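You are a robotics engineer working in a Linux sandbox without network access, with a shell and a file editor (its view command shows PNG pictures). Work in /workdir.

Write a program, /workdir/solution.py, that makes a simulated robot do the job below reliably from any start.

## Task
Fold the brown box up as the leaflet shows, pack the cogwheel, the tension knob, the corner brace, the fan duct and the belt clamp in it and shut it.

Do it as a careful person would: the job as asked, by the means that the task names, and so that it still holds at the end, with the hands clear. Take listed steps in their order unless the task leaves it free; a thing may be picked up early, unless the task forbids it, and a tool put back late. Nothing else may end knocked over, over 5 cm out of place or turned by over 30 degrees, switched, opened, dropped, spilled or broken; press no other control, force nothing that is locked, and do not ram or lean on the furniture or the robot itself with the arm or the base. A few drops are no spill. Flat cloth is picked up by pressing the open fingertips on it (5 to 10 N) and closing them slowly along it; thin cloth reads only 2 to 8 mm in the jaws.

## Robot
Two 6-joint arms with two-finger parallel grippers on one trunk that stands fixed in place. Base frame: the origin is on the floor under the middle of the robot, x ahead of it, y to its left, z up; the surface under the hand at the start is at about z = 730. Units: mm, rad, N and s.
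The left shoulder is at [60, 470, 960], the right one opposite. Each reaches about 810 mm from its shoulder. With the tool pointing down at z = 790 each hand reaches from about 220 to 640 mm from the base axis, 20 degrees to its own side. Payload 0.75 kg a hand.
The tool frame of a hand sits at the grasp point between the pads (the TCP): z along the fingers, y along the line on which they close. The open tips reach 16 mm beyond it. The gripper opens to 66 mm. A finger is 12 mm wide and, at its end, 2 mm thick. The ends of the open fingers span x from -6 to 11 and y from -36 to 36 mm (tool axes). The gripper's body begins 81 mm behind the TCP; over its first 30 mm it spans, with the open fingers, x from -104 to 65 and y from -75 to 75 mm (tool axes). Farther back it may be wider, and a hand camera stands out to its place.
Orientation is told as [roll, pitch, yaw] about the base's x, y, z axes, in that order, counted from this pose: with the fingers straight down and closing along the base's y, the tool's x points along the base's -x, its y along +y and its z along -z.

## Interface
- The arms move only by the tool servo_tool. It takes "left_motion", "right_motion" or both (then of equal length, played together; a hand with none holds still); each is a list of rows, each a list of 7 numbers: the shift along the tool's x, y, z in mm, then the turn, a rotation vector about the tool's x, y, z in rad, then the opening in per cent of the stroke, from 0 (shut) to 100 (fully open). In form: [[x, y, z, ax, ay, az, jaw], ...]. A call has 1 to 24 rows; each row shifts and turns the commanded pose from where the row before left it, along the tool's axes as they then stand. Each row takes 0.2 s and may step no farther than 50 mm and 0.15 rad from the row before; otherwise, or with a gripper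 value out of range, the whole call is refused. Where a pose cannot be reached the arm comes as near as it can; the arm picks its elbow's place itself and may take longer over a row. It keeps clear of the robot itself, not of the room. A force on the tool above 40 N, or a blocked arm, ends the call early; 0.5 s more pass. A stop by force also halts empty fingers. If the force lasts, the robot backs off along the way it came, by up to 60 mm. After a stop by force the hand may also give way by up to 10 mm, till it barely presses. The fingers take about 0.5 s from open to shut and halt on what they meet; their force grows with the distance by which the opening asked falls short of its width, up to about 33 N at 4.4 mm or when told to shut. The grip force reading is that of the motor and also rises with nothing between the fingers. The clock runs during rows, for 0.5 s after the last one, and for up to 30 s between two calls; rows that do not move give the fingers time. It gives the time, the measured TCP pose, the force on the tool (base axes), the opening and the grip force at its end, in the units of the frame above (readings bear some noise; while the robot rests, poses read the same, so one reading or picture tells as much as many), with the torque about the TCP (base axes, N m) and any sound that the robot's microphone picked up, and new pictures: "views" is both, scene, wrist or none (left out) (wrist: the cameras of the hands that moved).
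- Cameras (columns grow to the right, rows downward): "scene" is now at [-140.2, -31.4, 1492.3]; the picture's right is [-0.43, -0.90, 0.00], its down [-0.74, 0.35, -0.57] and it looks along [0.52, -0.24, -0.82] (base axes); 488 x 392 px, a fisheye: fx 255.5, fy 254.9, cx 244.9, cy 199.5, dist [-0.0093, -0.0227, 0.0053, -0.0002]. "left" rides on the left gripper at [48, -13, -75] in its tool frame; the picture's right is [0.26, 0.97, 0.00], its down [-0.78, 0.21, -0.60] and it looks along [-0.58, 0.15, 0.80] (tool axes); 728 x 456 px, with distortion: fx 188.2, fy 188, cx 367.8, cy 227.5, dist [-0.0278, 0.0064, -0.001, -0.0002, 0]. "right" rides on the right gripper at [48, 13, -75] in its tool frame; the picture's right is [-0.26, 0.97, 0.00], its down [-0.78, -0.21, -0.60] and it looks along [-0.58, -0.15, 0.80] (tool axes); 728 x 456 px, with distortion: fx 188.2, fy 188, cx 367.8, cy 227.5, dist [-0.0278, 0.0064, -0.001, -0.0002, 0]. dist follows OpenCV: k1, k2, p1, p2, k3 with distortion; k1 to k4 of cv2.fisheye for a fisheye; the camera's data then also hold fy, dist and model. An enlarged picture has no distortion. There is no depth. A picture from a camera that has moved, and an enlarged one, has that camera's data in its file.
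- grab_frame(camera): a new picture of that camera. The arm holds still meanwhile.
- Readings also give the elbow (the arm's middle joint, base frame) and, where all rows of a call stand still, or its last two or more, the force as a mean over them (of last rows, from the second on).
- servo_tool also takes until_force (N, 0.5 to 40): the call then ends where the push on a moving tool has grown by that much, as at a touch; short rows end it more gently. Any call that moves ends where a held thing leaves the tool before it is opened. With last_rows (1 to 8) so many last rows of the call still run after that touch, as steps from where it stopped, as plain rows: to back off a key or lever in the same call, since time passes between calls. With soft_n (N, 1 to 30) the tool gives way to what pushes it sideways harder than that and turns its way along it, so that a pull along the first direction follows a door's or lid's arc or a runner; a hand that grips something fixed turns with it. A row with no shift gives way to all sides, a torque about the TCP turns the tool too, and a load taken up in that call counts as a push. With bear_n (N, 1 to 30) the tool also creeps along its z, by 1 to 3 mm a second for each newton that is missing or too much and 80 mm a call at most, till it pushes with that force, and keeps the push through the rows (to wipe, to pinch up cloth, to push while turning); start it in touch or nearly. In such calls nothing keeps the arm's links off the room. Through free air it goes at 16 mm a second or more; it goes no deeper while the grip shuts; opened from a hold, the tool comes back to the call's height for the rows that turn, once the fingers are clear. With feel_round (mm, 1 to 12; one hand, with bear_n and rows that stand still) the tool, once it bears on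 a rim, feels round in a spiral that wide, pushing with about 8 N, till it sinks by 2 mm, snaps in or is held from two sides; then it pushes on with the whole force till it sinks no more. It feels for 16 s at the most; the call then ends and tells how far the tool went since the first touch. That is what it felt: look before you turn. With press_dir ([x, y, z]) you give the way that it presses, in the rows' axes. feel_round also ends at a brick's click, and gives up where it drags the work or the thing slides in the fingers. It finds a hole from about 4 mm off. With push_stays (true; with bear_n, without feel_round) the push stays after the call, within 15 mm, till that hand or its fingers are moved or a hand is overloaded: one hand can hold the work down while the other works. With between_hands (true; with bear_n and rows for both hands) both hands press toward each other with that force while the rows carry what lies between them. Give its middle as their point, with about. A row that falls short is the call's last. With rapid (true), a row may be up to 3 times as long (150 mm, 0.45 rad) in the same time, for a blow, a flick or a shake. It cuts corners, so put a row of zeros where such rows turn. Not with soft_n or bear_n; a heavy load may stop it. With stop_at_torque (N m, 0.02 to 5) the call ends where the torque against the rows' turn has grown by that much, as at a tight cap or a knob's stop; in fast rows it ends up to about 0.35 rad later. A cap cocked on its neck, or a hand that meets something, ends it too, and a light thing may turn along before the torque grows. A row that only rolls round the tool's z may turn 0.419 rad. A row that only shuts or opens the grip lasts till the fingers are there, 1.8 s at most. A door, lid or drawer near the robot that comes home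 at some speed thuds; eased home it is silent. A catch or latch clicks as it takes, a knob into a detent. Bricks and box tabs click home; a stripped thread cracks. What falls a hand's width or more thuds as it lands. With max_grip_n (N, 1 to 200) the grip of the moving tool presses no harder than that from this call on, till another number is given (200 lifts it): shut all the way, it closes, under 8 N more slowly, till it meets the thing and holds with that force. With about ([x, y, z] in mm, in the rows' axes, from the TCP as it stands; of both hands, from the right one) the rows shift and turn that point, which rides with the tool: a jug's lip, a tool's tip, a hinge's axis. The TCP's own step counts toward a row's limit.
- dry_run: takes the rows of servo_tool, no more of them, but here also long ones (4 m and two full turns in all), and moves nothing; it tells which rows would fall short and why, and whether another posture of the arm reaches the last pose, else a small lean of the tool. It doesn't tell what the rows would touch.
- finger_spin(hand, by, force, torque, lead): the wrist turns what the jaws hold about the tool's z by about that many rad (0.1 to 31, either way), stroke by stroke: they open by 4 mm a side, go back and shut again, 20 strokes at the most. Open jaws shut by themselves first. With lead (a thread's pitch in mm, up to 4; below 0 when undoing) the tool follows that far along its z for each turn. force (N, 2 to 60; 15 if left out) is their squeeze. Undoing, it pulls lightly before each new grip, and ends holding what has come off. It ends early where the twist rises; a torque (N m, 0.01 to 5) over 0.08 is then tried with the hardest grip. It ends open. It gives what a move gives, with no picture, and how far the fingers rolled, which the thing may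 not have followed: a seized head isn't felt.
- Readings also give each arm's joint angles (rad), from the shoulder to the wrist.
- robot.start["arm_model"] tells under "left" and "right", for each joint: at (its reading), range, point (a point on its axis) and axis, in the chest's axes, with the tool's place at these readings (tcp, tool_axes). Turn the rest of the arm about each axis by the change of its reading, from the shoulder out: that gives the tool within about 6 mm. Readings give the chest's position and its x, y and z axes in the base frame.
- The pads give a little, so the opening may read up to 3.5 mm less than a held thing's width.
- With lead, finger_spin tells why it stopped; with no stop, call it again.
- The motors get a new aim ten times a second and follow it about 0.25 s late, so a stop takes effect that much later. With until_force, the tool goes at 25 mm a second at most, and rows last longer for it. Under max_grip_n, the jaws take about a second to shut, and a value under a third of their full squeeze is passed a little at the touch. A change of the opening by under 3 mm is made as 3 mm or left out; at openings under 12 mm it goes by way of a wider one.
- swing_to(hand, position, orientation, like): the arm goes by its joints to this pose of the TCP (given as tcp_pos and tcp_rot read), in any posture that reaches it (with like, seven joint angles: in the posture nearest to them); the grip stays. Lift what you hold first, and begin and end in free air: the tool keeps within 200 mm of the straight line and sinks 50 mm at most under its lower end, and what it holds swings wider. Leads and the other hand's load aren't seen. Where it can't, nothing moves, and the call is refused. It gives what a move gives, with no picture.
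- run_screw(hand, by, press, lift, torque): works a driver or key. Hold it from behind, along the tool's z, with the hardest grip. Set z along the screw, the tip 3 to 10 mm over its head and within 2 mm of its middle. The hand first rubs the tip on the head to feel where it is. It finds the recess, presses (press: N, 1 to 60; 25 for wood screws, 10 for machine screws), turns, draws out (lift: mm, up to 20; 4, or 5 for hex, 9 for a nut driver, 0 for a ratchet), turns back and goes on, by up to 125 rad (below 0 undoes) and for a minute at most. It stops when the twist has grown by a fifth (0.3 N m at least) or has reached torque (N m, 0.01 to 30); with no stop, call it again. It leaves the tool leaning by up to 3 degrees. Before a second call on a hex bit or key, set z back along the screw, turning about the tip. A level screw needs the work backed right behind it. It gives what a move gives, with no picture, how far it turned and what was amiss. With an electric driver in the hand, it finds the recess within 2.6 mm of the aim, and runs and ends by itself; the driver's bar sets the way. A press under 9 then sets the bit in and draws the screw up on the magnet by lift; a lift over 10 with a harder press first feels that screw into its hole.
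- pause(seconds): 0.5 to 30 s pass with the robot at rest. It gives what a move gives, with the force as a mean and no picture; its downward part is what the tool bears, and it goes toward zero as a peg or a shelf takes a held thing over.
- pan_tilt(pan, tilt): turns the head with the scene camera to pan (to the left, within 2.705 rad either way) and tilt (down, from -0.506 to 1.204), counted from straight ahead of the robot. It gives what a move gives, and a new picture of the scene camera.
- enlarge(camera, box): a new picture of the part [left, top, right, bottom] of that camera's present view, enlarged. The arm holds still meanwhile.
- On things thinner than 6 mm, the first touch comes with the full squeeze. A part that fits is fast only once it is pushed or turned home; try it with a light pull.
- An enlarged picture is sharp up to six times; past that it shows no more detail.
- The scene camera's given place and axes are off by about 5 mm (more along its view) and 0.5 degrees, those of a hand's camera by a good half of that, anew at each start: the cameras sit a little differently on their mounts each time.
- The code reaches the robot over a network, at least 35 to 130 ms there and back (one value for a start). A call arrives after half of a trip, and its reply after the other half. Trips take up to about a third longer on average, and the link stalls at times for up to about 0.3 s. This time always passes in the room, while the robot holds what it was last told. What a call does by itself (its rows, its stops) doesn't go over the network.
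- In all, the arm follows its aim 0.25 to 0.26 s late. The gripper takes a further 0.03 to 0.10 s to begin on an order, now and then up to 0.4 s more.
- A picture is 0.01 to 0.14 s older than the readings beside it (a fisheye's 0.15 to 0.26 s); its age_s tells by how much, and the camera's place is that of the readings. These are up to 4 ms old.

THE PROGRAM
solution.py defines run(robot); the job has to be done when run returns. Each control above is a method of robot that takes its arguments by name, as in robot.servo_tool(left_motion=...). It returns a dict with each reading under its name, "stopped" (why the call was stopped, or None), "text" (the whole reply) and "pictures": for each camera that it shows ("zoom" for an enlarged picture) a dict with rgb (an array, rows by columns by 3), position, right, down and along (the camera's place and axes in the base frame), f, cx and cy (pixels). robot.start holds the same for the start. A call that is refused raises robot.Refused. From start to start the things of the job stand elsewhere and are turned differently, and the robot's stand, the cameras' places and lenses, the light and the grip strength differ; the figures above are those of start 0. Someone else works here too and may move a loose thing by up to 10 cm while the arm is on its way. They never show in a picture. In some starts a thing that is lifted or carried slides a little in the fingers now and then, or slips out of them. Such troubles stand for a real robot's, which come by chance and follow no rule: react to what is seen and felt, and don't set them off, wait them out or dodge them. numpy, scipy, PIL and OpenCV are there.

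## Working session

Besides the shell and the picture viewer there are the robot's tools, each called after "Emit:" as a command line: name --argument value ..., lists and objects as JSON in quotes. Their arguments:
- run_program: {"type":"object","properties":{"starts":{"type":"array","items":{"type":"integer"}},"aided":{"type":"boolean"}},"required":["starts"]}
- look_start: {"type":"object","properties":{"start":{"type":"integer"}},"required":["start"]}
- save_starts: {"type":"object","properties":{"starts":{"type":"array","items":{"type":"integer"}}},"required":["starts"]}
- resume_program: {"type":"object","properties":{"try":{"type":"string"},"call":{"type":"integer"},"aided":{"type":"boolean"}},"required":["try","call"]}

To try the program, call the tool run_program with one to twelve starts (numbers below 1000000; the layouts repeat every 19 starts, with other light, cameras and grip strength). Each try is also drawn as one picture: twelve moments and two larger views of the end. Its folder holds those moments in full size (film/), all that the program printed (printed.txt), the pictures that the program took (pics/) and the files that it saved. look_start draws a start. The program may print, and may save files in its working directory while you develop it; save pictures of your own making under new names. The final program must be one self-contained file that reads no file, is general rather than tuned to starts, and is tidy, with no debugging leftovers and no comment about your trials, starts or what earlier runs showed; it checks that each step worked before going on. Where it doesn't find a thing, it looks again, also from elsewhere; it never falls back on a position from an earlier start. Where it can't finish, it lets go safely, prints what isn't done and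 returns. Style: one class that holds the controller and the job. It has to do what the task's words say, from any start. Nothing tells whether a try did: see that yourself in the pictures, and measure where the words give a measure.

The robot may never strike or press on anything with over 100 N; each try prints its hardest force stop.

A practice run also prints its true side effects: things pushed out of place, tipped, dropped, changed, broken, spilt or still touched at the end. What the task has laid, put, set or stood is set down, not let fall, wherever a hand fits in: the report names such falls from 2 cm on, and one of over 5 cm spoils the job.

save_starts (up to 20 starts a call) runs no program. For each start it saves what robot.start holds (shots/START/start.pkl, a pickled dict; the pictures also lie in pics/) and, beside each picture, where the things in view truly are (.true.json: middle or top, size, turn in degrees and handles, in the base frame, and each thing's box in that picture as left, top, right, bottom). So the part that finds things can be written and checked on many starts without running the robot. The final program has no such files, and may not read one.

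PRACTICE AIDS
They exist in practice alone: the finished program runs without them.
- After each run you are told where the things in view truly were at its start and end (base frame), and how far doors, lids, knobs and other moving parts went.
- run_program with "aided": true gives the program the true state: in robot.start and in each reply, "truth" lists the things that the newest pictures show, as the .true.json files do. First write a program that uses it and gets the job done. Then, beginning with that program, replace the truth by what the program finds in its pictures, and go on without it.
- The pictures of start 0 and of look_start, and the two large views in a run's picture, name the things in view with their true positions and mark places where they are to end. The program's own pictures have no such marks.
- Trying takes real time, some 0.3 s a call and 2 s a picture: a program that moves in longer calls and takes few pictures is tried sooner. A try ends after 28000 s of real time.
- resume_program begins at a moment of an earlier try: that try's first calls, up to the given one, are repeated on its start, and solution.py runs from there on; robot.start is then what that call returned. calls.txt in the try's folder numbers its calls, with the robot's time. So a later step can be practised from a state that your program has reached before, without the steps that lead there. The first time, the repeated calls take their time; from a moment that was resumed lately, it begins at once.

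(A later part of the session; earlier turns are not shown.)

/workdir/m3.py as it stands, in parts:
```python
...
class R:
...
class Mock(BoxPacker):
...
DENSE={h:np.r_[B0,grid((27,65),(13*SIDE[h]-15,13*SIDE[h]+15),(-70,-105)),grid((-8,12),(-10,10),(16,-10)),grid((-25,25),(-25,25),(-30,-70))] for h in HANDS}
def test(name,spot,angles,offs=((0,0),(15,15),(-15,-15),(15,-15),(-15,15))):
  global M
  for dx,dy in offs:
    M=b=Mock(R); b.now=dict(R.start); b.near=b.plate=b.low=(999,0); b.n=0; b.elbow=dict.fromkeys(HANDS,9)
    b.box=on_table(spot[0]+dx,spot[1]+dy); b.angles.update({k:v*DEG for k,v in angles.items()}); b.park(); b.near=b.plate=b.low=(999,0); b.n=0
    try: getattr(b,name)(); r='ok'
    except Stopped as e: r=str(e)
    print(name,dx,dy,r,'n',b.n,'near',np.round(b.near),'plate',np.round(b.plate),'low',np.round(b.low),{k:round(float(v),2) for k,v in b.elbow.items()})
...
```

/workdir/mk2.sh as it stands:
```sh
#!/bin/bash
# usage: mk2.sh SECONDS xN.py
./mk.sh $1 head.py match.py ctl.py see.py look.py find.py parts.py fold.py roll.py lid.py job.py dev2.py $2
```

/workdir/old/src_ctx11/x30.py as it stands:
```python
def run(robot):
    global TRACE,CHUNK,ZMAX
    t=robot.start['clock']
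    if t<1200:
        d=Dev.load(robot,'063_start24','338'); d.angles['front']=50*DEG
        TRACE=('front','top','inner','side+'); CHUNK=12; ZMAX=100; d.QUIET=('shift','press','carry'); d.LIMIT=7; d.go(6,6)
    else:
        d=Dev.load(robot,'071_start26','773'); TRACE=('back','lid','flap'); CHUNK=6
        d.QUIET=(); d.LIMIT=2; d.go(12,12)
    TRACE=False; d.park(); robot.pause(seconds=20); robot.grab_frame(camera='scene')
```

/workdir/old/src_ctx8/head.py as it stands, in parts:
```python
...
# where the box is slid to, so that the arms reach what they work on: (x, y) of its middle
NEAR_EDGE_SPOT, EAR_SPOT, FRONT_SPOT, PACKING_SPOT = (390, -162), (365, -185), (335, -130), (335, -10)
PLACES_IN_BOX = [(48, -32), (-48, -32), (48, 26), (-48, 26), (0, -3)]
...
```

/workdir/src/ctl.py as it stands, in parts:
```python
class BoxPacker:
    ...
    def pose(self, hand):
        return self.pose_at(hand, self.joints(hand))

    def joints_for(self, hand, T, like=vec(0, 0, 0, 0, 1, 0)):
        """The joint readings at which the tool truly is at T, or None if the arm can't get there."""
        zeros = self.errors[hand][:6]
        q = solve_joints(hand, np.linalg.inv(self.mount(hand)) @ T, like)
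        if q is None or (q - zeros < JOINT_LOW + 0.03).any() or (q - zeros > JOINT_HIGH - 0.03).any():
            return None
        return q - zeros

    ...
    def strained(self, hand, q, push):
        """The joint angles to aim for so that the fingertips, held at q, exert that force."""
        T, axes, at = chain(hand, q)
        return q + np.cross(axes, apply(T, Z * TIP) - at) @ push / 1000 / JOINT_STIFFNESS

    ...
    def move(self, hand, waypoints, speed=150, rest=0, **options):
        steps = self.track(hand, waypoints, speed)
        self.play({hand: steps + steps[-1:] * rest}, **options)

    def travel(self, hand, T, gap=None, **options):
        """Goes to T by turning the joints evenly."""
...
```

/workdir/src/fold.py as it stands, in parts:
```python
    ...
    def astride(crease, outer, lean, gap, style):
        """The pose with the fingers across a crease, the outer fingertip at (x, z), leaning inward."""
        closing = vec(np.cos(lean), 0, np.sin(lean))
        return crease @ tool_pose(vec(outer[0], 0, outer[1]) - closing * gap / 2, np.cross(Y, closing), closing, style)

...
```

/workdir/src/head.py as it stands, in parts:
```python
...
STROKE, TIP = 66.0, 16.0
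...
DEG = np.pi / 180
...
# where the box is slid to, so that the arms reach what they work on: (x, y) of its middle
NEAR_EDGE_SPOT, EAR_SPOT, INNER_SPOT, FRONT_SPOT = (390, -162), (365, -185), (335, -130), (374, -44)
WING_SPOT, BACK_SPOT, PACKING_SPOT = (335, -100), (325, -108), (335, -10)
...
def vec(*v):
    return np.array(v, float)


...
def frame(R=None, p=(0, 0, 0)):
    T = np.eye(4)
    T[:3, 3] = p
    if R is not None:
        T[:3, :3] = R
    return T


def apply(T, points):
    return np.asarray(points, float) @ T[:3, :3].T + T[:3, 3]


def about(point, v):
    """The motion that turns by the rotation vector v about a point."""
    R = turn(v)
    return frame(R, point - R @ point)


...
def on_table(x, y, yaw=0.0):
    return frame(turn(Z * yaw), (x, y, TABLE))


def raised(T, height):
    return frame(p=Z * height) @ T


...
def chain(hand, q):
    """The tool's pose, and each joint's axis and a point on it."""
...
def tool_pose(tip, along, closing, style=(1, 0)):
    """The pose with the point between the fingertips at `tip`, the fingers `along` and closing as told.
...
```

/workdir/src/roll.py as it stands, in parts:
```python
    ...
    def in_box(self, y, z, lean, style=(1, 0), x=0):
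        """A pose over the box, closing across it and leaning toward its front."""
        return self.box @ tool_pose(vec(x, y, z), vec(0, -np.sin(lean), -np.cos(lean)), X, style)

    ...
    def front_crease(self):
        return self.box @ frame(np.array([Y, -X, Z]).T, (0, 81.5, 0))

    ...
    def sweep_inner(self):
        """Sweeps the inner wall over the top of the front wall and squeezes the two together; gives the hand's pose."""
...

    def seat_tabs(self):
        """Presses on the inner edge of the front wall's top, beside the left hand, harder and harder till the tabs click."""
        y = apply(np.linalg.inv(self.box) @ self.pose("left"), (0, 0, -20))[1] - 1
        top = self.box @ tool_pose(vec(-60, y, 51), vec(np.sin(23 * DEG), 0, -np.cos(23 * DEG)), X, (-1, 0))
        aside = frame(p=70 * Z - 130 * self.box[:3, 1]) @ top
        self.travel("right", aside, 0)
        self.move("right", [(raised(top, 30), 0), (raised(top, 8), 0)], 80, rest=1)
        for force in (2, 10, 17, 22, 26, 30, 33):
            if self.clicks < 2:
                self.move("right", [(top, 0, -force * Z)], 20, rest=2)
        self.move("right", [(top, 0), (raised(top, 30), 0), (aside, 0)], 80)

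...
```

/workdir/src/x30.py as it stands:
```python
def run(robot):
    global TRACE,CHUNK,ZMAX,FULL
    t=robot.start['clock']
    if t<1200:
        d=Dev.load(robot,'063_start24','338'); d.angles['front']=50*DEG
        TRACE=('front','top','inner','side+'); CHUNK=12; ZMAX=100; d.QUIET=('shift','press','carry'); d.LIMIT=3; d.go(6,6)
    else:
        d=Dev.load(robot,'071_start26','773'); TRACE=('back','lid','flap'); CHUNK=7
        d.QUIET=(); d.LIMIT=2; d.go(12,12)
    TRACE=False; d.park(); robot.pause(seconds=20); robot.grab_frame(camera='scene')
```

```bash
cd /workdir && cat src/look.py src/find.py src/parts.py src/x31.py; cat m3.py; cat lg
```

```text
    def overlook(self, target, outward, slants, height):
        """Takes a hand's camera over a point, to look at it from outside at one of the slants; tells which hand."""
        options = []
        for hand, slant, roll in product(HANDS, slants, (0, 25, -25, 50, -50)):
            R = turn(np.cross(Z, outward) * (slant + 5) * DEG) @ turn(Z * roll * DEG) @ np.array([outward, np.cross(-Z, outward), -Z]).T
            T = frame(R, target + (outward * np.tan(slant * DEG) + Z) * height - R @ self.in_tool[hand][:3, 3])
            options.append((self.strain_of(hand, [T], wrist=0.2) - 0.03 * slant + 0.01 * abs(roll) + (hand == "left"), hand, T))
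        cost, hand, T = min(options, key=lambda option: option[0])
        if cost == np.inf:
            raise Stopped("no camera can be taken there")
        self.park([other for other in HANDS if other != hand])
        self.travel(hand, T, STROKE)
        return hand

    def views_of(self, points):
        """Views of the points: from the head and, for as long as more are asked for, from a hand at several places."""
        self.park()
        yield self.view("scene", points)
        for x in (260, 420):
            yield self.view(self.overlook(vec(x, np.mean(points, axis=0)[1], TABLE), -X, (0, 10, -10), 330), points)

    def glance(self, name):
        """Finds the box, wherever it has been pushed; gives the view that showed it."""
        for margin in (15, 115):
            for view in self.views_of(self.extent(name, margin)):
                fit = self.locate(view, name, 50, 7.5)
                if fit[0] < 0.75:
                    fit = max(fit, self.locate(view, name, 130, 50), key=lambda fit: fit[0])
                if fit[0] > 0.55:
                    _, self.box, self.angles = fit
                    return view
        raise Unfinished("the box is not to be seen")

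    def examine(self, view, name):
        """Looks at the named panel from near by, and works out from all views how far it is folded."""
        views, mirror = [view], (-1 if name[-1] == "-" else 1, 1, 1)
        for point, outward in LOOKOUTS[name.rstrip("+-")]:
            point, outward = vec(*point, 0) * mirror, vec(*outward, 0) * mirror
            hand = self.overlook(apply(self.box, point), self.box[:3, :3] @ outward, (20, 15, 10, 5, 0, -5), 220)
            corners = [point + outward * a + np.cross(Z, outward) * b + Z * c for a, b, c in product((-150, 35), (-150, 150), (0, 45))]
            views.append(self.view(hand, apply(self.box, corners)))
        self.park(["left"])
        return self.refine(views, name)

    def look(self, name):
        """Finds where the box is and how far the named panel is folded."""
        for _ in range(3):
            if self.examine(self.glance(name), name):
                return
        raise Unfinished("the views of the box do not agree")

    @staticmethod
    def guesses(name, step):
        """The crease angles that the named panel may have, about `step` degrees apart."""
        if name == "inner":
            return [front_angles(a * DEG, b * DEG, top) for a in range(0, 91, step) for b in range(0, 181, 3 * step)
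                    for top in (None, 0.3 * b * DEG)[:1 + (b > 40)] if b < (181 if a > 75 else min(30 + 3 * a, 125))]
        if name == "lid":
            return [{"back": a * DEG, "lid": b * DEG} for a in range(0, 91, step) for b in range(0, 96, step) if b < 50 + a]
        if "side" in name:                                           # bending a side over may bend its ears back
            return [{name: a * DEG, "front ear" + name[-1]: b * DEG, "back ear" + name[-1]: b * DEG}
                    for a in range(0, 106, step) for b in (0, -13, -26, -39) if a > 70 or b == 0]
        return [{name: a * DEG} for a in range(-45 * ("ear" in name), 121, step)] if name != "base" else [{}]

    def extent(self, name, margin=0):
        """The corners of the space that the box may take up while the named panel is folded."""
        corners = prism(across((135 + margin, -315 - margin), (135 + margin, 180 + margin)), 50)
        return apply(self.box, corners + prism(across((85, -210), (85, -20)), 200) * (name in ("back", "lid") or self.angles["back"] > 20 * DEG))

    def locate(self, view, name, reach, most):
        """How well a view agrees with the box, its rough pose and its folds, if it has moved and turned so far at most."""
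        sight, cells = top_view(view, self.extent(name), reach, 2.0), reach // 2
        ground = cv2.copyMakeBorder(np.dstack([sight[4], -0.5 * sight[3]]), *[cells] * 4, cv2.BORDER_CONSTANT)

        def slid(yaw, angles):
            box = about(apply(self.box, -50 * Y), Z * yaw) @ self.box
            painted = paint_box(sight, box, angles)
            match = cv2.matchTemplate(ground, np.dstack([painted, painted ** 2]), cv2.TM_CCORR)
            shift = (np.array(np.unravel_index(match.argmax(), match.shape)) - cells) * sight[2]
            return match.max(), frame(p=(*shift, 0)) @ box, angles

        guesses = [{**self.angles, **guess} for guess in [{}] + self.guesses(name, 15 if name not in ("inner", "lid") else 30)]
        fits = [slid(yaw * DEG, angles) for yaw in np.arange(-most, most + 1, 2.5) for angles in guesses]
        fits.sort(key=lambda fit: -fit[0])
        _, box, angles = max((self.polish([sight], box, angles, self.guesses(name, 90)[0], (3, 1.5)) for _, box, angles in fits[:3]),
                             key=lambda fit: fit[0])
        return agreement(sight, box, angles, 0.5), box, angles

    def refine(self, views, name):
        """Works out the box's place and the named panel's fold from all views; tells whether they agree on it."""
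        rough, fine = ([top_view(view, self.extent(name), 20, step) for view in views] for step in (2.0, 1.0))
        guesses = [{**self.angles, **guess} for guess in [{}] + self.guesses(name, 3 if name not in ("inner", "lid") else 5)]
        guesses.sort(key=lambda angles: -likeness(rough, self.box, angles))
        named = list(self.guesses(name, 90)[0])
        _, box, angles = max((self.polish(fine, self.box, angles, named, (2, 1)) for angles in guesses[:3]), key=lambda fit: fit[0])
        raised_up = [k for k, (parent, *_) in PANELS.items() if parent and max(angles[k], angles[parent]) > 30 * DEG]
        _, box, angles = self.polish(fine, box, angles, {*named, *raised_up}, (2, 1, 0.5))
        self.agreements = [agreement(sight, box, angles) for sight in fine]
        if min(self.agreements) < 0.4:
            return False
        self.box, self.angles = box, angles
        return True

    @staticmethod
    def polish(sights, box, angles, creases, steps):
        """Shifts and turns the box and bends its creases by small steps (mm) for as long as the likeness grows."""
        best = likeness(sights, box, angles)
        for step, _ in product(steps, range(2)):
            moves = [(frame(p=X * k), {}) for k in (step, -step)] + [(frame(p=Y * k), {}) for k in (step, -step)]
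            moves += [(about(-50 * Y, Z * k / 200), {}) for k in (step, -step)]
            moves += [(np.eye(4), {name: k / (150 if name in ("back", "lid") else 40)}) for name in sorted(creases) for k in (step, -step)]
            for shift, bend in moves:
                for _ in range(6):
                    tried = box @ shift, {k: max(a + bend.get(k, 0), -("ear" in k)) for k, a in angles.items()}
                    score = likeness(sights, *tried)
                    if score < best + 1:
                        break
                    best, (box, angles) = score, tried
        return best, box, angles

    # ---- the parts

    def find_part(self, name, view, grid, colours):
        """The pose and the grips of a part in a view, or None; one that has toppled is taken as a block."""
        eye, number = view[1][:3, 3], list(PARTS).index(name)
        others = cKDTree(self.others[self.others[:, 2] == number, :2])
        outlines = [o for o in blobs(colours == number, grid, 300) if others.query((o.min(0) + o.max(0)) / 2)[0] > 10]
        fits = [fit_part(np.array(PARTS[name][1]), outline, view) for outline in outlines]
        if fits and min(f[0] for f in fits) < 2.6:
            return min(fits, key=lambda f: f[0])[1], PARTS[name][2]
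        for outline in outlines if len(self.others) else []:
            centre, size, yaw = cv2.minAreaRect(np.float32(eye[:2] + (outline - eye[:2]) * (1 - 9 / (eye[2] - TABLE))))
            if 28 < max(size) < 75:
                return on_table(*centre, yaw * DEG), [(0, 0, a, w) for a, w in zip((0, 90), size) if w < max(min(size) + 8, 45)]
        return None

    def survey(self):
        """Finds the parts that aren't packed yet, and all else that lies on the table."""
        grid, self.parts = table_grid((130, -420), (780, 460), 1.0, 0), {}
        for k, view in enumerate(self.views_of([vec(x, y, TABLE) for x in (190, 700) for y in (-280, 380)])):
            colours = colour_map(view, grid)
            if k == 0:
                things = cv2.morphologyEx(np.uint8(colours != 5), cv2.MORPH_OPEN, np.ones((7, 7)))[::4, ::4] > 0
                self.clutter = np.c_[grid[::4, ::4][things][:, :2], colours[::4, ::4][things]]
            found = {name: self.find_part(name, view, grid, colours) for name in PARTS if name not in {**self.parts, **self.stowed}}
            self.parts.update({name: part for name, part in found.items() if part})
            if all(found.values()):
                break
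        if not len(self.others) and len(self.parts) == len(PARTS):
            apart = cKDTree([pose[:2, 3] for pose, _ in self.parts.values()]).query(self.clutter[:, :2])[0] > 45
            self.others = self.clutter[apart]

    def outline(self, box):
        """Points along the edges of all panels, with the box standing at that pose."""
        frames, points = panel_frames(self.angles), []
        for name, (_, _, _, corners) in PANELS.items():
            corners = apply(box @ frames[name], [(x, y, 0) for x, y in corners])
            points += list(np.linspace(corners, np.roll(corners, 1, axis=0), 12))
        return np.concatenate(points)

    def room(self, name):
        """Tells for points on the table how far the nearest thing other than this part is."""
        own = ((self.clutter[:, 2] == list(PARTS).index(name))
               & (np.linalg.norm(self.clutter[:, :2] - self.parts[name][0][:2, 3], axis=1) < 50))
        walls = self.outline(self.box)
        tree = cKDTree(np.r_[self.clutter[~own, :2], walls[walls[:, 2] > TABLE + 8, :2]])
        return lambda points: tree.query(np.asarray(points)[..., :2])[0]

    def plan_carry(self, name, spots, headings, lean):
        """The best hand, grip, width and end pose for taking a part to one of the spots [(point, cost), ...].

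        The closing line ends along one of the headings; the hand leans by the same angle at both ends."""
        (part, grips), room, picks = self.parts[name], self.room(name), []
        for hand, (x, y, heading, width), flip, tilt in product(HANDS, grips, (1, -1), range(-lean, lean + 1, 10)):
            closing = turn(Z * heading * DEG) @ X
            fingers = [vec(x, y, 0) + closing * k * (width / 2 + d) for k in (1, -1) for d in (6, 13)]
            grip = tool_pose(vec(x, y, 5), -Z, closing, (flip, tilt * DEG))
            cost = (self.strain_of(hand, [part @ grip, raised(part @ grip, 80)], floor=30) + abs(tilt) * DEG
                    + 0.1 * max(12 - room(apply(part, fingers)).min(), 0) + 0.02 * (width - grips[0][3]))
            picks += [(cost, hand, grip, width, heading * DEG)] * int(cost < 8)
        picks.sort(key=lambda pick: pick[0])
        best, plan = 8, None
        for hand in HANDS:
            for cost, _, grip, width, heading in [pick for pick in picks if pick[1] == hand][:12]:
                for (point, price), end in product(sorted(spots, key=lambda spot: spot[1]), headings):
                    if cost + price < best:
                        T = frame(turn(Z * (end - heading)), point) @ grip
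                        total = cost + price + self.strain_of(hand, [T, raised(T, 80)], floor=30)
                        if total < best:
                            best, plan = total, (hand, grip, width, T)
        return plan

    def carry(self, name, hand, grip, width, end):
        """Takes a close look at a part, picks it up and sets it down with the tool at `end`."""
        part, grips = self.parts[name]
        gap = min(width + 16, STROKE)
        self.travel(hand, raised(part @ grip, 80), STROKE)
        view = self.view(hand, apply(part, prism(across((50, -50), (50, 50)), 18)))
        grid = table_grid(part[:2, 3] - 70, part[:2, 3] + 70, 0.5, 0)
        seen = self.find_part(name, view, grid, colour_map(view, grid, sheen=0.25))
        if not seen or np.linalg.norm(seen[0][:2, 3] - part[:2, 3]) > 25:
            raise Stopped(f"the {name} has moved")
        wanted = (part @ grip)[:3, 1]
        x, y, heading, width = max(seen[1], key=lambda g: abs(seen[0][:3, :3] @ turn(Z * g[2] * DEG)[:, 0] @ wanted))
        closing = seen[0][:3, :3] @ turn(Z * heading * DEG)[:, 0]
        twist = np.arcsin(np.cross(wanted, closing * np.sign(closing @ wanted))[2])
        T = about(apply(part @ grip, Z * TIP), Z * twist) @ part @ grip
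        T[:2, 3] += (apply(seen[0], (x, y, 0)) - apply(T, Z * TIP))[:2]
        self.move(hand, [(raised(T, 40), gap)], 100)
        self.move(hand, [(T, gap)], 50, rest=1)
        self.move(hand, [(T, 0)], rest=6, grip=PART_GRIP)
        if self.now[hand + "_width"] < min(width - 12, 12):
            raise Stopped(f"the {name} is not in the fingers")
        self.move(hand, [(raised(T, 80), 0)], 100, grip=PART_GRIP)
        self.travel(hand, raised(end, 80), 0, grip=PART_GRIP)
        self.move(hand, [(raised(end, 15), 0)], 100, grip=PART_GRIP)
        self.move(hand, [(end, 0)], 40, rest=1, grip=PART_GRIP)
        gap = min(self.now[hand + "_width"] + 10, STROKE)
        self.move(hand, [(end, gap), (end, gap), (raised(end, 80), gap)], 100)

    def set_aside(self, name, zone):
        """Takes a part to a free spot outside the zone, within easy reach of an arm."""
        points = table_grid((260, -200), (620, 300), 20, 0).reshape(-1, 3)
        room = self.room(name)(points)
        reach = np.min([np.linalg.norm((points - shoulder(h))[:, :2], axis=1) for h in HANDS], axis=0)
        costs = (0.03 * np.maximum(75 - room, 0) + 0.01 * np.maximum(reach - 540, 0)
                 + 0.004 * np.clip(160 - points[:, 1], 0, 150) + 0.002 * np.maximum(points[:, 1] - 200, 0))
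        spots = [(p, c) for p, c, r in zip(points, costs, room) if r > 42 and depth_in(zone, p) < -55]
        plan = self.plan_carry(name, spots, np.arange(12) * 30 * DEG, 50)
        if not plan:
            raise Unfinished(f"the {name} is out of reach")
        self.attempt(self.carry, name, *plan)

    def zone(self, goal):
        """The ground that the box covers on its way to `goal`, with room for a finger before its front."""
        points = np.r_[self.outline(self.box), self.outline(goal)]
        if self.angles["front"] < 30 * DEG and self.angles["front ear+"] > 45 * DEG:
            points = np.r_[points, apply(goal, [(0, 225, 0)])]
        return cv2.convexHull(np.float32(points[:, :2]))

    def clear_way(self, goal):
        """Sets aside the parts that lie in the box's way; tells whether there were any."""
        zone = self.zone(goal)
        for tries in range(14):
            self.survey()
            in_way = [name for name, (pose, _) in self.parts.items()
                      if depth_in(zone, pose[:3, 3]) > -40 and not self.inside(pose[:3, 3])]
            if not in_way:
                return tries > 0
            self.set_aside(max(in_way, key=lambda name: self.parts[name][0][1, 3]), zone)
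        raise Unfinished("the parts could not be cleared from the box's way")

    def inside(self, point):
        """Whether a point lies between the walls of the folded box."""
        x, y, _ = apply(np.linalg.inv(self.box), point)
        return self.angles["front"] > 80 * DEG and abs(x) < 80 and abs(y) < 75

    def look_inside(self):
        """Looks into the box from above and notes where the parts in it lie."""
        hand = self.overlook(self.box[:3, 3] - 78 * self.box[:3, 1], -self.box[:3, 1], (-10,), 300)
        view = self.view(hand, apply(self.box, prism(across((90, -85), (90, 85)), 48)))
        grid = table_grid(self.box[:2, 3] - 130, self.box[:2, 3] + 130, 1.0, 15)
        colours = colour_map(view, grid)
        self.stowed = {}
        for number, name in enumerate(PARTS):
            for outline in blobs(colours == number, grid, 150):
                centre = vec(*cv2.minAreaRect(np.float32(outline))[0], TABLE)
                if self.inside(centre):
                    self.stowed[name] = centre

    def pack(self):
        for _ in range(16):
            self.bring_to(PACKING_SPOT, "base")
            self.look_inside()
            missing = [name for name in PARTS if name not in self.stowed]
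            if not missing:
                return
            self.survey()
            if not self.parts:
                continue
            name = min(self.parts, key=lambda name: self.parts[name][0][1, 3])
            places = [apply(self.box, (x, y, CARD + 0.5)) for x, y in PLACES_IN_BOX]
            spots = [(p, 0.02 * k + 0.1 * sum(max(46 - np.linalg.norm((p - q)[:2]), 0) for q in self.stowed.values()))
                     for k, p in enumerate(places)]
            yaw = rotvec(self.box[:3, :3])[2]
            plan = self.plan_carry(name, spots, (yaw + np.pi / 2, yaw - np.pi / 2), 20)
            if plan:
                self.attempt(self.carry, name, *plan)
            else:
                self.set_aside(name, self.zone(self.box))
        raise Unfinished(f"not in the box: {', '.join(missing)}")
import re
def run(robot):
    d=BoxPacker(robot); d.box=raised(on_table(*FRONT_SPOT),50)
    for h in HANDS: d.swing(h,d.joints_for(h,d.park_pose(h)))
    crease=d.front_crease()@frame(p=-57*Y)
    def scan(R,z,y=76):
        last=d.sent['right']; rows=[]; xs=list(range(-100,1,10))
        for x in xs:
            T=d.box@frame(R,vec(x,y,z)-R[:,2]*TIP); S=np.linalg.inv(last)@T; last=T
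            rows.append([*S[:3,3].tolist(),*rotvec(S[:3,:3]).tolist(),0.0])
        t=robot.dry_run(right_motion=rows)['text']
        bad=re.findall(r'\(row (\d+)[^;]*?(other arm|body|joint|reach)',t)
        return f'{z}:'+(f'{xs[int(bad[0][0])-1]}{bad[0][1][0]}' if bad else 'ok' if 'every row' in t else t[:80])
    def ori(along,closing,flip): return tool_pose(vec(0,0,0),along,closing,(flip,0))[:3,:3]
    for flip in (1,-1):
        L=d.astride(crease,(1.5,0),0,10,(flip,0)); q=d.joints_for('left',L)
        print('left flip',flip,L[:3,0].round(1),None if q is None else q.round(2),d.strain_of('left',[L]))
        if q is None: continue
        d.swing('left',q)
        for tag,t,lean,cl,fl in (('Y+30',30,0,Y,1),('Y-25',25,0,Y,-1),('X+20',20,0,X,1),('X+30',30,0,X,1),('X+25b',25,20,X,1),('X+10b',10,35,X,1),('X-25',25,0,X,-1)):
            R=ori(vec(np.tan(t*DEG),np.tan(lean*DEG),-1),cl,fl); T=d.box@frame(R,vec(-120,-20,110)); q=d.joints_for('right',T)
            if q is None: print(tag,'no ik'); continue
            try: d.swing('right',q)
            except robot.Refused as e: print(tag,e); continue
            print(tag,q.round(1),*[scan(R,z) for z in (120,90,60,30,0)])
        d.swing('right',d.joints_for('right',d.park_pose('right')))
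import pickle,numpy as np
src=''.join(open('src/'+f).read()+'\n' for f in 'head.py match.py ctl.py see.py look.py find.py parts.py fold.py roll.py lid.py job.py'.split())
exec(src)
np.set_printoptions(precision=1,suppress=True)
class R:
    start=pickle.load(open('shots/0/start.pkl','rb')); Refused=ValueError
    @staticmethod
    def pause(**k): return M.now
class Mock(BoxPacker):
    def joints(s,h): return s.aim[h] if hasattr(s,'aim') else super().joints(h)
    def swing(s,h,q): s.aim[h]=q; s.unsure.discard(h)
    def play(s,tracks,grip=200,**o):
        for i in range(max(map(len,tracks.values()))):
            for h,t in tracks.items(): s.aim[h],s.gap[h],s.push[h]=t[min(i,len(t)-1)]; s.now[h+'_width']=s.gap[h]
            P={h:chain(h,s.strained(h,s.aim[h],s.push[h]))[0] for h in HANDS}
            H={h:apply(P[h],DENSE[h]) for h in HANDS}
            d=cKDTree(H['left']).query(H['right'])[0].min(); s.near=min(s.near,(d,s.n))
            for h in tracks:
                s.elbow[h]=min(s.elbow[h],s.aim[h][2]); s.plate=min(s.plate,(np.maximum(H[h][:,0]-182,H[h][:,2]-833).min(),s.n)); s.low=min(s.low,(H[h][:len(B0),2].min()-TABLE,s.n))
        s.n+=1
def grid(xs,ys,zs): return np.array(list(product(np.linspace(*xs,5),np.linspace(*ys,9),np.linspace(*zs,4))))
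B0=np.r_[grid((-35,27),(-78,78),(-72,-105)),grid((-107,-35),(-22,22),(-88,-130)),grid((-35,35),(-35,35),(-105,-200))]
DENSE={h:np.r_[B0,grid((27,65),(13*SIDE[h]-15,13*SIDE[h]+15),(-70,-105)),grid((-8,12),(-10,10),(16,-10)),grid((-25,25),(-25,25),(-30,-70))] for h in HANDS}
def test(name,spot,angles,offs=((0,0),(15,15),(-15,-15),(15,-15),(-15,15))):
  global M
  for dx,dy in offs:
    M=b=Mock(R); b.now=dict(R.start); b.near=b.plate=b.low=(999,0); b.n=0; b.elbow=dict.fromkeys(HANDS,9)
    b.box=on_table(spot[0]+dx,spot[1]+dy); b.angles.update({k:v*DEG for k,v in angles.items()}); b.park(); b.near=b.plate=b.low=(999,0); b.n=0
    try: getattr(b,name)(); r='ok'
    except Stopped as e: r=str(e)
    print(name,dx,dy,r,'n',b.n,'near',np.round(b.near),'plate',np.round(b.plate),'low',np.round(b.low),{k:round(float(v),2) for k,v in b.elbow.items()})
if __name__=='__main__':
    test('roll_front',FRONT_SPOT,dict(front=50,top=3,inner=17)); test('raise_back',BACK_SPOT,{}); test('close_lid',PACKING_SPOT,dict(back=35,lid=5))
#!/usr/bin/env python3
# usage: lg RUN [from_step [to_step]] : compact log
import sys,glob,re,os
for d in sorted(glob.glob(f'/workdir/runs/{sys.argv[1]}*')):
    a=int(sys.argv[2]) if len(sys.argv)>2 else 0; b=int(sys.argv[3]) if len(sys.argv)>3 else 99
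    f=d+'/log.txt' if os.path.exists(d+'/log.txt') else d+'/printed.txt'; k=a; out=''
    for l in open(f):
        l=l.rstrip(); m=re.match(r'== (\d+)',l)
        if m: k=int(m[1])
        if a<=k<=b:
            l=re.sub(r'^\d+ t\d+ [a-z ]+[+-]? ','',l) ; l=re.sub(r'(servo_tool )?stopped in row \d+ | \(the readings.*|the force on the tool passed its limit at| stopped in row.*from','',l)
            out+=('\n' if m or l.startswith('     ') else ' ')+l.strip()
    print('#####',os.path.basename(d),out)
```

```bash
cd /workdir && cat runs/079*/log.txt | cut -c1-200; ./lg 080 | cut -c1-220 | head -60
```

```text
left flip 1 [-1.  0.  0.] [ 0.9  1.   0.8 -0.   1.3  0.9] 0.025973096626342382
Y+30 [ 1.3  0.4  1.8 -0.6  1.   1.7] 120:-10o 90:-50o 60:-50o 30:0o 0:-100b
Y-25 [ 1.3  0.4  1.7 -0.5  1.  -1.6] 120:-10o 90:ok 60:ok 30:ok 0:-80b
X+20 no ik
X+30 no ik
X+25b [ 1.3  0.2  2.  -0.6  0.5 -3. ] 120:-90j 90:-70j 60:-50j 30:-30j 0:-100b
X+10b [1.1 0.2 2.1 0.6 0.3 2.2] 120:-10o 90:-10o 60:ok 30:ok 0:ok
X-25 [ 1.3  0.4  1.7 -0.5  1.   0. ] 120:-40o 90:-40o 60:ok 30:ok 0:-100b
left flip -1 [1. 0. 0.] [ 0.9  1.   0.8 -0.   1.3 -2.3] 0.0682746829813514
Y+30 [ 1.3  0.4  1.8 -0.6  1.   1.7] 120:-50o 90:-50o 60:-40o 30:0o 0:-100b
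Y-25 [ 1.3  0.4  1.7 -0.5  1.  -1.6] 120:ok 90:ok 60:ok 30:ok 0:-80b
X+20 no ik
X+30 no ik
X+25b [ 1.3  0.2  2.  -0.6  0.5 -3. ] 120:-90j 90:-70j 60:-50j 30:-30j 0:-100b
X+10b [1.1 0.2 2.1 0.6 0.3 2.2] 120:-10o 90:ok 60:ok 30:ok 0:ok
X-25 [ 1.3  0.4  1.7 -0.5  1.   0. ] 120:-40o 90:0o 60:ok 30:ok 0:-100b
##### 080_start24 
== 6 the front wall (call 338) > 342 shift (372,-47,0.1) [51,4,9]true[48,2,20] > 355 roll_front
358r -38,25 w40 F-6,6 (371,-47,0.0) 48,2,20,85
359r -37,25 w2 F3,10 (372,-46,-1.0) 47,2,20,90
361l 152,41|140,49 w14 F7,5  47,2,20,90
362l 95,65|81,74 w17 F10,2  86,4,21,90
363l 88,65|66,78 w25 F12,1  91,8,28,90
364l 88,65|66,77 w25 F2,5  91,8,28,90
365l 89,64|67,76 w26 F-2,6  90,8,28,90
366l 94,54|65,68 w32 F10,8  91,14,38,90
367l 97,48|61,62 w39 F7,9  90,16,55,90
368l 103,36|62,48 w43 F9,8  87,16,95,90
369l 101,36|61,48 w42 F10,6  90,13,94,90
370l 98,41|58,52 w42 F13,4  91,12,86,90
371l 99,39|57,48 w42 F14,6  91,13,94,90
372l 95,37|54,47 w42 F13,5  91,13,96,90
373l 93,32|48,40 w45 F14,5  91,13,103,90
374l 93,30|49,37 w45 F-11,5  91,14,105,90
375l 94,27|49,35 w45 F-14,2  90,14,109,90
376l 92,28|49,33 w43 F13,7  91,14,112,90
377l 91,23|51,28 w40 F-1,7  90,16,116,90
378l 85,19|52,22 w34 F11,9 (371,-46,-1.0) 90,20,119,90
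379l 88,16|54,19 w34 F-19,5  90,25,121,90
380l 89,16|55,19 w34 F-0,-0  90,24,123,90
381l 83,14|75,14 w8 F20,20 (372,-46,-1.0) 91,58,122,91
382l 83,11|75,11 w9 F-17,15  91,60,120,91 :: 386 ['right hand out of reach, approached as far as the arm can: row 9 (row 9: the arm would meet the other arm; short by 15.0 mm and 0.0 rad)']
386r 60,86|60,86 w0 F-16,-0 (371,-45,-1.0) 90,61,118,91 STOP roll_front self.seat_tabs() out of reach :: 390 ['right hand out of reach, approached as far as the arm can: row 2 (row 2: the arm would meet the other arm; sh
```

```bash
cd /workdir
cp -r src old/src_ctx12 && python3 - <<'E'
exec(open('m3.py').read().split("if __name__")[0])
b=Mock(R); b.now=dict(R.start); b.box=on_table(*FRONT_SPOT)
L=b.astride(b.front_crease()@frame(p=-57*Y),(1.5,8),0,10,(1,0)); HL=apply(L,DENSE['left'])
for flip in (1,-1):
  for tilt in (0,10,20):
    for lean in (0,10,15,20,25,35):
        T=b.box@tool_pose(vec(-68,73,50),vec(np.tan(tilt*DEG),np.tan(lean*DEG),-1),X,(flip,0)); q=b.joints_for('right',T)
        if q is None: print(flip,tilt,lean,'no'); continue
        C=chain('right',b.strained('right',q,-32*Z))[0]; H=apply(C,DENSE['right'])
        print(flip,tilt,lean,q.round(2).tolist(),'cmd',(C-T)[:3,3],'near',cKDTree(HL).query(apply(raised(T,12),DENSE['right']))[0].min().round(),cKDTree(HL).query(H)[0].min().round(),'plate',np.maximum(H[:,0]-182,H[:,2]-833).min().round())
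T=b.box@tool_pose(vec(-60,60,86),vec(np.tan(23*DEG),0,-1),X,(-1,0)); print('080',cKDTree(HL).query(apply(T,DENSE['right']))[0].min())
E
```

```text
1 0 0 [1.11, 0.91, 1.0, 0.0, 1.23, 2.68] cmd [-13.1 -26.7 -58.6] near 12.0 1.0 plate 37.0
1 0 10 [1.08, 0.79, 1.25, 0.1, 0.95, 2.6] cmd [-15.8 -32.6 -59.6] near 12.0 1.0 plate 35.0
1 0 15 [1.06, 0.75, 1.35, 0.17, 0.82, 2.53] cmd [-17.5 -34.8 -60.4] near 12.0 2.0 plate 34.0
1 0 20 [1.05, 0.71, 1.44, 0.27, 0.7, 2.44] cmd [-19.6 -36.1 -61.3] near 12.0 10.0 plate 32.0
1 0 25 [1.03, 0.68, 1.53, 0.4, 0.59, 2.3] cmd [-21.7 -36.3 -61.8] near 13.0 19.0 plate 30.0
1 0 35 [0.99, 0.65, 1.67, 0.86, 0.43, 1.83] cmd [-22.5 -32.4 -61.1] near 13.0 33.0 plate 29.0
1 10 0 [1.18, 0.86, 1.12, -0.18, 1.1, 2.82] cmd [-15.7 -28.7 -59.1] near 29.0 10.0 plate 17.0
1 10 10 [1.15, 0.75, 1.35, -0.12, 0.82, 2.8] cmd [-17.1 -35.2 -60.4] near 28.0 10.0 plate 16.0
1 10 15 [1.13, 0.71, 1.44, -0.07, 0.69, 2.77] cmd [-18.2 -37.9 -61.5] near 28.0 11.0 plate 15.0
1 10 20 [1.11, 0.67, 1.53, 0.01, 0.55, 2.71] cmd [-19.8 -40.1 -62.9] near 28.0 18.0 plate 14.0
1 10 25 [1.09, 0.65, 1.61, 0.13, 0.43, 2.6] cmd [-22.3 -41.1 -64.3] near 27.0 26.0 plate 13.0
1 10 35 [1.05, 0.62, 1.74, 0.76, 0.23, 1.97] cmd [-26.1 -34.5 -63.1] near 26.0 38.0 plate 12.0
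1 20 0 [1.24, 0.83, 1.22, -0.39, 1.02, 3.0] cmd [-16.7 -29.9 -60. ] near 46.0 26.0 plate -2.0
1 20 10 no
1 20 15 no
1 20 20 no
1 20 25 no
1 20 35 no
-1 0 0 [1.11, 0.91, 1.0, 0.0, 1.23, -0.46] cmd [-13.1 -26.7 -58.6] near 12.0 0.0 plate 37.0
-1 0 10 [1.08, 0.79, 1.25, 0.1, 0.95, -0.54] cmd [-15.8 -32.6 -59.6] near 12.0 1.0 plate 35.0
-1 0 15 [1.06, 0.75, 1.35, 0.17, 0.82, -0.61] cmd [-17.5 -34.8 -60.4] near 12.0 3.0 plate 34.0
-1 0 20 [1.05, 0.71, 1.44, 0.27, 0.7, -0.71] cmd [-19.6 -36.1 -61.3] near 12.0 5.0 plate 32.0
-1 0 25 [1.03, 0.68, 1.53, 0.4, 0.59, -0.84] cmd [-21.7 -36.3 -61.8] near 12.0 12.0 plate 31.0
-1 0 35 [0.99, 0.65, 1.67, 0.86, 0.43, -1.31] cmd [-22.5 -32.4 -61.1] near 12.0 25.0 plate 29.0
-1 10 0 [1.18, 0.86, 1.12, -0.18, 1.1, -0.32] cmd [-15.7 -28.7 -59.1] near 29.0 10.0 plate 17.0
-1 10 10 [1.15, 0.75, 1.35, -0.12, 0.82, -0.34] cmd [-17.1 -35.2 -60.4] near 28.0 10.0 plate 16.0
-1 10 15 [1.13, 0.71, 1.44, -0.07, 0.69, -0.37] cmd [-18.2 -37.9 -61.5] near 28.0 11.0 plate 15.0
-1 10 20 [1.11, 0.67, 1.53, 0.01, 0.55, -0.43] cmd [-19.8 -40.1 -62.9] near 28.0 13.0 plate 14.0
-1 10 25 [1.09, 0.65, 1.61, 0.13, 0.43, -0.55] cmd [-22.3 -41.1 -64.3] near 27.0 20.0 plate 13.0
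-1 10 35 [1.05, 0.62, 1.74, 0.76, 0.23, -1.17] cmd [-26.1 -34.5 -63.1] near 26.0 31.0 plate 12.0
-1 20 0 [1.24, 0.83, 1.22, -0.39, 1.02, -0.14] cmd [-16.7 -29.9 -60. ] near 46.0 26.0 plate -2.0
-1 20 10 [1.21, 0.73, 1.42, -0.39, 0.75, -0.07] cmd [-16.  -36.1 -60.8] near 42.0 25.0 plate -2.0
-1 20 15 [1.2, 0.69, 1.51, -0.39, 0.61, -0.04] cmd [-15.7 -38.9 -61.7] near 42.0 24.0 plate -1.0
-1 20 20 [1.18, 0.66, 1.59, -0.39, 0.48, -0.02] cmd [-15.4 -41.5 -62.8] near 41.0 25.0 plate -1.0
-1 20 25 [1.16, 0.63, 1.67, -0.39, 0.34, -0.0] cmd [-15.5 -43.7 -64.3] near 40.0 29.0 plate -0.0
-1 20 35 [1.12, 0.61, 1.79, -0.25, 0.07, -0.12] cmd [-18.5 -47.2 -68.5] near 40.0 45.0 plate 0.0
080 42.99311540062174
```

```bash
cd /workdir && cat > m5.py <<'E'
exec(open('m3.py').read().split("if __name__")[0])
import re
b=Mock(R); b.now=dict(R.start); b.box=raised(on_table(*FRONT_SPOT),50)
def ori(along,closing,flip): return tool_pose(vec(0,0,0),along,closing,(flip,0))[:3,:3]
O={tag:ori(vec(np.tan(t*DEG),np.tan(lean*DEG),-1),cl,fl) for tag,t,lean,cl,fl in (('Y+30',30,0,Y,1),('Y-25',25,0,Y,-1),('X+25b',25,20,X,1),('X+10b',10,35,X,1),('X-25',25,0,X,-1))}
for l in open('runs/079_start0/log.txt') if False else open(__import__('glob').glob('runs/079*/log.txt')[0]):
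    if l.startswith('left'): flip=int(l.split()[2]); L=b.astride(b.front_crease()@frame(p=-57*Y),(1.5,0),0,10,(flip,0)); HL=apply(L,DENSE['left']); tr=cKDTree(HL); continue
    tag=l.split()[0]
    if 'no ik' in l: continue
    out=[]
    for z,r in re.findall(r'(\d+):(\S+)',l):
        if r[-1] in 'j': continue
        x=0 if r=='ok' else int(r[:-1]); Rr=O[tag]; T=b.box@frame(Rr,vec(x,76,int(z))-Rr[:,2]*TIP); H=apply(T,DENSE['right']); d,i=tr.query(H); k=d.argmin()
        out.append(f"{z}:{r} d{d.min():.0f} R{DENSE['right'][k].round().astype(int).tolist()} L{DENSE['left'][i[k]].round().astype(int).tolist()}" if r[-1]!='b' else f"{z}:{r} plate{np.maximum(H[:,0]-182,H[:,2]-833).min():.0f}")
    print(flip,tag,*out,sep=' | ')
E
python3 m5.py
```

```text
1 | Y+30 | 120:-10o d1 R[-3, -8, 16] L[65, -9, -105] | 90:-50o d35 R[-8, -8, 16] L[65, -9, -82] | 60:-50o d34 R[-107, 11, -88] L[35, 9, -200] | 30:0o d4 R[-25, -19, -43] L[65, -20, -82] | 0:-100b plate-7
1 | Y-25 | 120:-10o d0 R[2, 0, 16] L[65, -2, -105] | 90:ok d1 R[-8, 0, 16] L[65, -2, -70] | 60:ok d2 R[2, 0, -10] L[65, -2, -70] | 30:ok d3 R[25, 0, -57] L[65, -2, -93] | 0:-80b plate-4
1 | X+25b | 0:-100b plate-15
1 | X+10b | 120:-10o d1 R[2, 2, 16] L[65, -2, -105] | 90:-10o d1 R[-8, 2, 16] L[65, -9, -70] | 60:ok d1 R[0, 0, -30] L[65, -28, -82] | 30:ok d1 R[36, 6, -70] L[65, -20, -105] | 0:ok d1 R[65, 13, -70] L[56, 2, -93]
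1 | X-25 | 120:-40o d23 R[7, -10, 16] L[65, -9, -105] | 90:-40o d23 R[7, -10, 16] L[65, -9, -82] | 60:ok d1 R[0, -19, -43] L[65, -2, -105] | 30:ok d3 R[0, -25, -57] L[65, -2, -93] | 0:-100b plate-6
-1 | Y+30 | 120:-50o d2 R[2, 8, 16] L[-107, -6, -102] | 90:-50o d4 R[-8, 8, 7] L[-107, -6, -88] | 60:-40o d3 R[-12, 19, -30] L[-107, -16, -88] | 30:0o d2 R[-25, 19, -57] L[-71, -16, -88] | 0:-100b plate-7
-1 | Y-25 | 120:ok d1 R[-8, -8, -1] L[-71, -6, -116] | 90:ok d2 R[-8, -8, -1] L[-71, -6, -88] | 60:ok d1 R[12, -19, -43] L[-71, -16, -102] | 30:ok d1 R[25, -19, -70] L[-71, -16, -102] | 0:-80b plate-4
-1 | X+25b | 0:-100b plate-15
-1 | X+10b | 120:-10o d1 R[7, 0, -10] L[-71, 11, -130] | 90:ok d1 R[12, -25, -30] L[-89, 16, -116] | 60:ok d2 R[12, -6, -30] L[-71, 16, -88] | 30:ok d1 R[56, -2, -70] L[-71, 6, -116] | 0:ok d1 R[56, 17, -70] L[-53, 6, -88]
-1 | X-25 | 120:-40o d2 R[-8, -2, -10] L[-107, -6, -130] | 90:0o d2 R[-8, 8, -1] L[-71, -6, -88] | 60:ok d1 R[-12, -6, -30] L[-71, -11, -88] | 30:ok d1 R[-12, -19, -57] L[-71, -11, -88] | 0:-100b plate-6
```

```bash
cd /workdir && ls runs/079*; sed -n 1,14p runs/079*/calls.txt | cut -c1-400; grep -rh "dry" runs/074*/printed.txt runs/074*/log.txt | head -3; cat runs/074*/log.txt | cut -c1-330 | head -12
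```

```text
calls.txt
film
film.png
log.txt
pics
printed.txt
solution.py
1 1.7 s swing_to
2 3.2 s swing_to
3 5.5 s swing_to
4 7.5 s swing_to
5 7.6 s dry_run
6 7.8 s dry_run
7 7.9 s dry_run
8 8.0 s dry_run
9 8.1 s dry_run
10 11.3 s swing_to
11 11.4 s dry_run
12 11.5 s dry_run
13 11.7 s dry_run
14 11.8 s dry_run
left x [1. 0. 0.] tilt 0
every row is in reach
A30 z74 []
right hand would fall short: row 1, 2, 3, 4, 5, 6, 7, 8, 9, 10, 11, 12, 13 (row 1: the arm would meet the robot's body; short by 10.0 mm and 0.0 rad; another posture of the arm reaches the last pose)
A30 z54 [(-140, 'body')]
A45 z74 [(-140, 'body')]
A45 z54 [(-140, 'body')]
A30b z74 []
A30b z54 [(-140, 'body')]
B0 z74 [(-40, 'other arm')]
B0 z54 [(-30, 'other arm')]
B15 z74 []
```

```bash
cd /workdir && cat > m6.py <<'E'
exec(open('m3.py').read().split("if __name__")[0])
b=Mock(R); b.now=dict(R.start)
res=[]
for spot,xp in (((374,-44),-60),((385,-30),-60),((385,-30),-70)):
  b.box=on_table(*spot); res=[]
  L=b.astride(b.front_crease()@frame(p=-57*Y),(1.5,8),0,10,(1,0)); tr=cKDTree(apply(L,DENSE['left']))
  for az in range(0,91,15):
    for beta in (15,20,25,30,35,40):
      for caz in range(0,180,15):
        for flip in (1,-1):
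          out=vec(-np.cos(az*DEG),-np.sin(az*DEG),0); along=-Z*np.cos(beta*DEG)-out*np.sin(beta*DEG)
          T=b.box@tool_pose(vec(xp,73,50),along,vec(np.cos(caz*DEG),np.sin(caz*DEG),0),(flip,0)); q=b.joints_for('right',T)
          if q is None or abs(q[5])>2.7 or q[4]<0.25: continue
          x=T[:3,0]; slope=np.arctan2(x[2]*np.sign(x[1]),abs(x[1]))/DEG
          if abs(x[1])<0.6 or not -12<slope<18: continue
          C=chain('right',b.strained('right',q,-32*Z))[0]; H=apply(C,DENSE['right']); H0=apply(raised(T,10),DENSE['right'])
          near=min(tr.query(H0)[0].min(),tr.query(H)[0].min()); plate=np.maximum(H[:,0]-182,H[:,2]-833).min()
          res.append((min(near,plate+40),near,plate,az,beta,caz,flip,slope,abs(x[1])*9.5,q[4],q[5]))
  print(spot,xp)
  for r in sorted(res,reverse=True)[:7]: print(np.round(r,1).tolist())
E
python3 m6.py
```

```text
(374, -44) -60
[35.4, 37.3, -4.6, 45.0, 35.0, 30.0, -1.0, 11.8, 8.1, 0.3, -0.2]
[32.8, 33.7, -7.2, 15.0, 30.0, 0.0, -1.0, 8.5, 9.4, 0.8, 0.2]
[32.7, 32.7, -6.9, 30.0, 30.0, 15.0, -1.0, 8.8, 9.1, 0.6, -0.1]
[31.4, 31.4, -7.6, 0.0, 25.0, 150.0, -1.0, 15.1, 8.0, 1.0, -2.6]
[30.8, 37.0, -9.2, 0.0, 30.0, 0.0, -1.0, -0.0, 9.5, 1.0, 0.1]
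[30.7, 30.7, 7.1, 45.0, 35.0, 45.0, 1.0, 0.0, 6.7, 0.3, 2.7]
[30.4, 43.8, -9.6, 45.0, 40.0, 30.0, -1.0, 14.1, 8.0, 0.3, 0.3]
(385, -30) -60
[41.7, 43.8, 1.7, 45.0, 40.0, 30.0, -1.0, 14.1, 8.0, 0.3, 0.2]
[38.9, 41.9, -1.1, 30.0, 35.0, 15.0, -1.0, 10.6, 9.0, 0.6, 0.1]
[37.9, 37.9, 5.6, 45.0, 35.0, 30.0, -1.0, 11.8, 8.1, 0.4, -0.3]
[37.6, 43.0, -2.4, 15.0, 35.0, 0.0, -1.0, 10.3, 9.3, 0.8, 0.3]
[37.3, 37.3, 1.2, 0.0, 30.0, 0.0, -1.0, -0.0, 9.5, 1.0, 0.0]
[35.9, 39.4, -4.1, 30.0, 35.0, 30.0, -1.0, 0.0, 8.2, 0.6, -0.2]
[35.5, 35.5, -1.7, 15.0, 30.0, 15.0, -1.0, -0.0, 9.2, 0.8, -0.2]
(385, -30) -70
[39.5, 39.5, 7.9, 45.0, 35.0, 45.0, 1.0, 0.0, 6.7, 0.4, 2.6]
[38.5, 38.5, 4.7, 30.0, 30.0, 45.0, 1.0, -11.9, 6.6, 0.6, 2.4]
[38.5, 38.5, 3.1, 45.0, 30.0, 30.0, 1.0, 9.8, 8.1, 0.5, 2.6]
[37.8, 37.8, -0.6, 45.0, 30.0, 30.0, -1.0, 9.8, 8.1, 0.5, -0.5]
[37.8, 37.8, -1.5, 0.0, 25.0, 0.0, -1.0, -0.0, 9.5, 1.0, -0.1]
[37.2, 37.2, -1.7, 30.0, 30.0, 0.0, -1.0, 16.1, 9.1, 0.6, 0.2]
[36.7, 36.7, 0.9, 45.0, 30.0, 15.0, -1.0, 16.6, 8.8, 0.5, -0.2]
```

```bash
cd /workdir
python3 - <<'E'
import re
p='src/roll.py'; s=open(p).read()
a=s.index('    def seat_tabs(self):')
s=s[:a]+'''    def seat_tabs(self, wall):
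        """Rocks the pinch inward, so that the inner fingertip drags the inner wall down till its tabs click home."""
        inner = apply(np.linalg.inv(self.front_crease()) @ self.pose("left"), Z * TIP) - (4.5, 0, 0)
        pivot, forward = apply(self.front_crease(), inner), self.box[:3, 1]
        T, gap = wall, 9
        for lean in np.arange(6, 25, 6) * DEG:
            if self.clicks < 2:
                gap = 9 * np.cos(lean) + (48 - inner[2]) * np.sin(lean)
                T = about(pivot, self.box[:3, 0] * lean) @ frame(p=forward * (gap - 9) / 2) @ wall
                self.move("left", [(T, 0, -23 * Z)], 12, rest=4)
        return T, gap

    def roll_front(self):
        """Rolls the inner wall down with the left hand and gets its tabs into their slots.

        The right holds the far side upright meanwhile, which keeps the box in place and stops the front wall."""
        side = self.in_box(-38, 24, -35 * DEG, x=86.5)
        self.travel("right", raised(side, 60), 40)
        self.move("right", [(side, 40)], 80, rest=1)
        self.move("right", [(side, 0), (side, 0), (side, 0), (side, 0, -10 * Z)], 40)
        wall = self.sweep_inner()
        self.move("left", [(wall, 0, -19 * Z)], 40, rest=2, grip=11)
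        self.move("right", [(side, 0), (side, 30), (side, 30), (side @ frame(p=-110 * Z), 30)], 100)
        T, gap = self.seat_tabs(wall)
        self.move("left", [(T, gap + 10, -8 * Z)], 20, rest=2)
        wide = frame(p=4 * Z - 22 * self.box[:3, 1]) @ wall
        self.move("left", [(wide, STROKE), (raised(wide, 65), STROKE)], 60)
'''
open(p,'w').write(s)
p='src/head.py'; s=open(p).read()
s=s.replace('(335, -130), (374, -44)','(335, -130), (335, -10)'); open(p,'w').write(s)
E
python3 - <<'E'
exec(open('/workdir/m3.py').read().split("if __name__")[0])
test('roll_front',FRONT_SPOT,dict(front=50,top=3,inner=17))
E
```

```text
roll_front 0 0 ok n 23 near [42. 14.] plate [135.  17.] low [23. 20.] {'right': 1.23, 'left': 0.7}
roll_front 15 15 ok n 23 near [42. 14.] plate [146.   3.] low [23. 20.] {'right': 1.23, 'left': 0.74}
roll_front -15 -15 ok n 23 near [42. 13.] plate [121.  17.] low [22. 20.] {'right': 1.23, 'left': 0.63}
roll_front 15 -15 the left arm does not reach n 20 near [41. 14.] plate [150.   3.] low [29. 19.] {'right': 1.23, 'left': 0.63}
roll_front -15 15 ok n 23 near [42. 14.] plate [121.  17.] low [26. 20.] {'right': 1.23, 'left': 0.92}
```

```bash
cd /workdir && sed -i "s/d.LIMIT=3; d.go(6,6)/d.LIMIT=7; d.go(6,6)/" src/x30.py && ./mk2.sh 1500 x30.py
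```

```text
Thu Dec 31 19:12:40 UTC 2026
```

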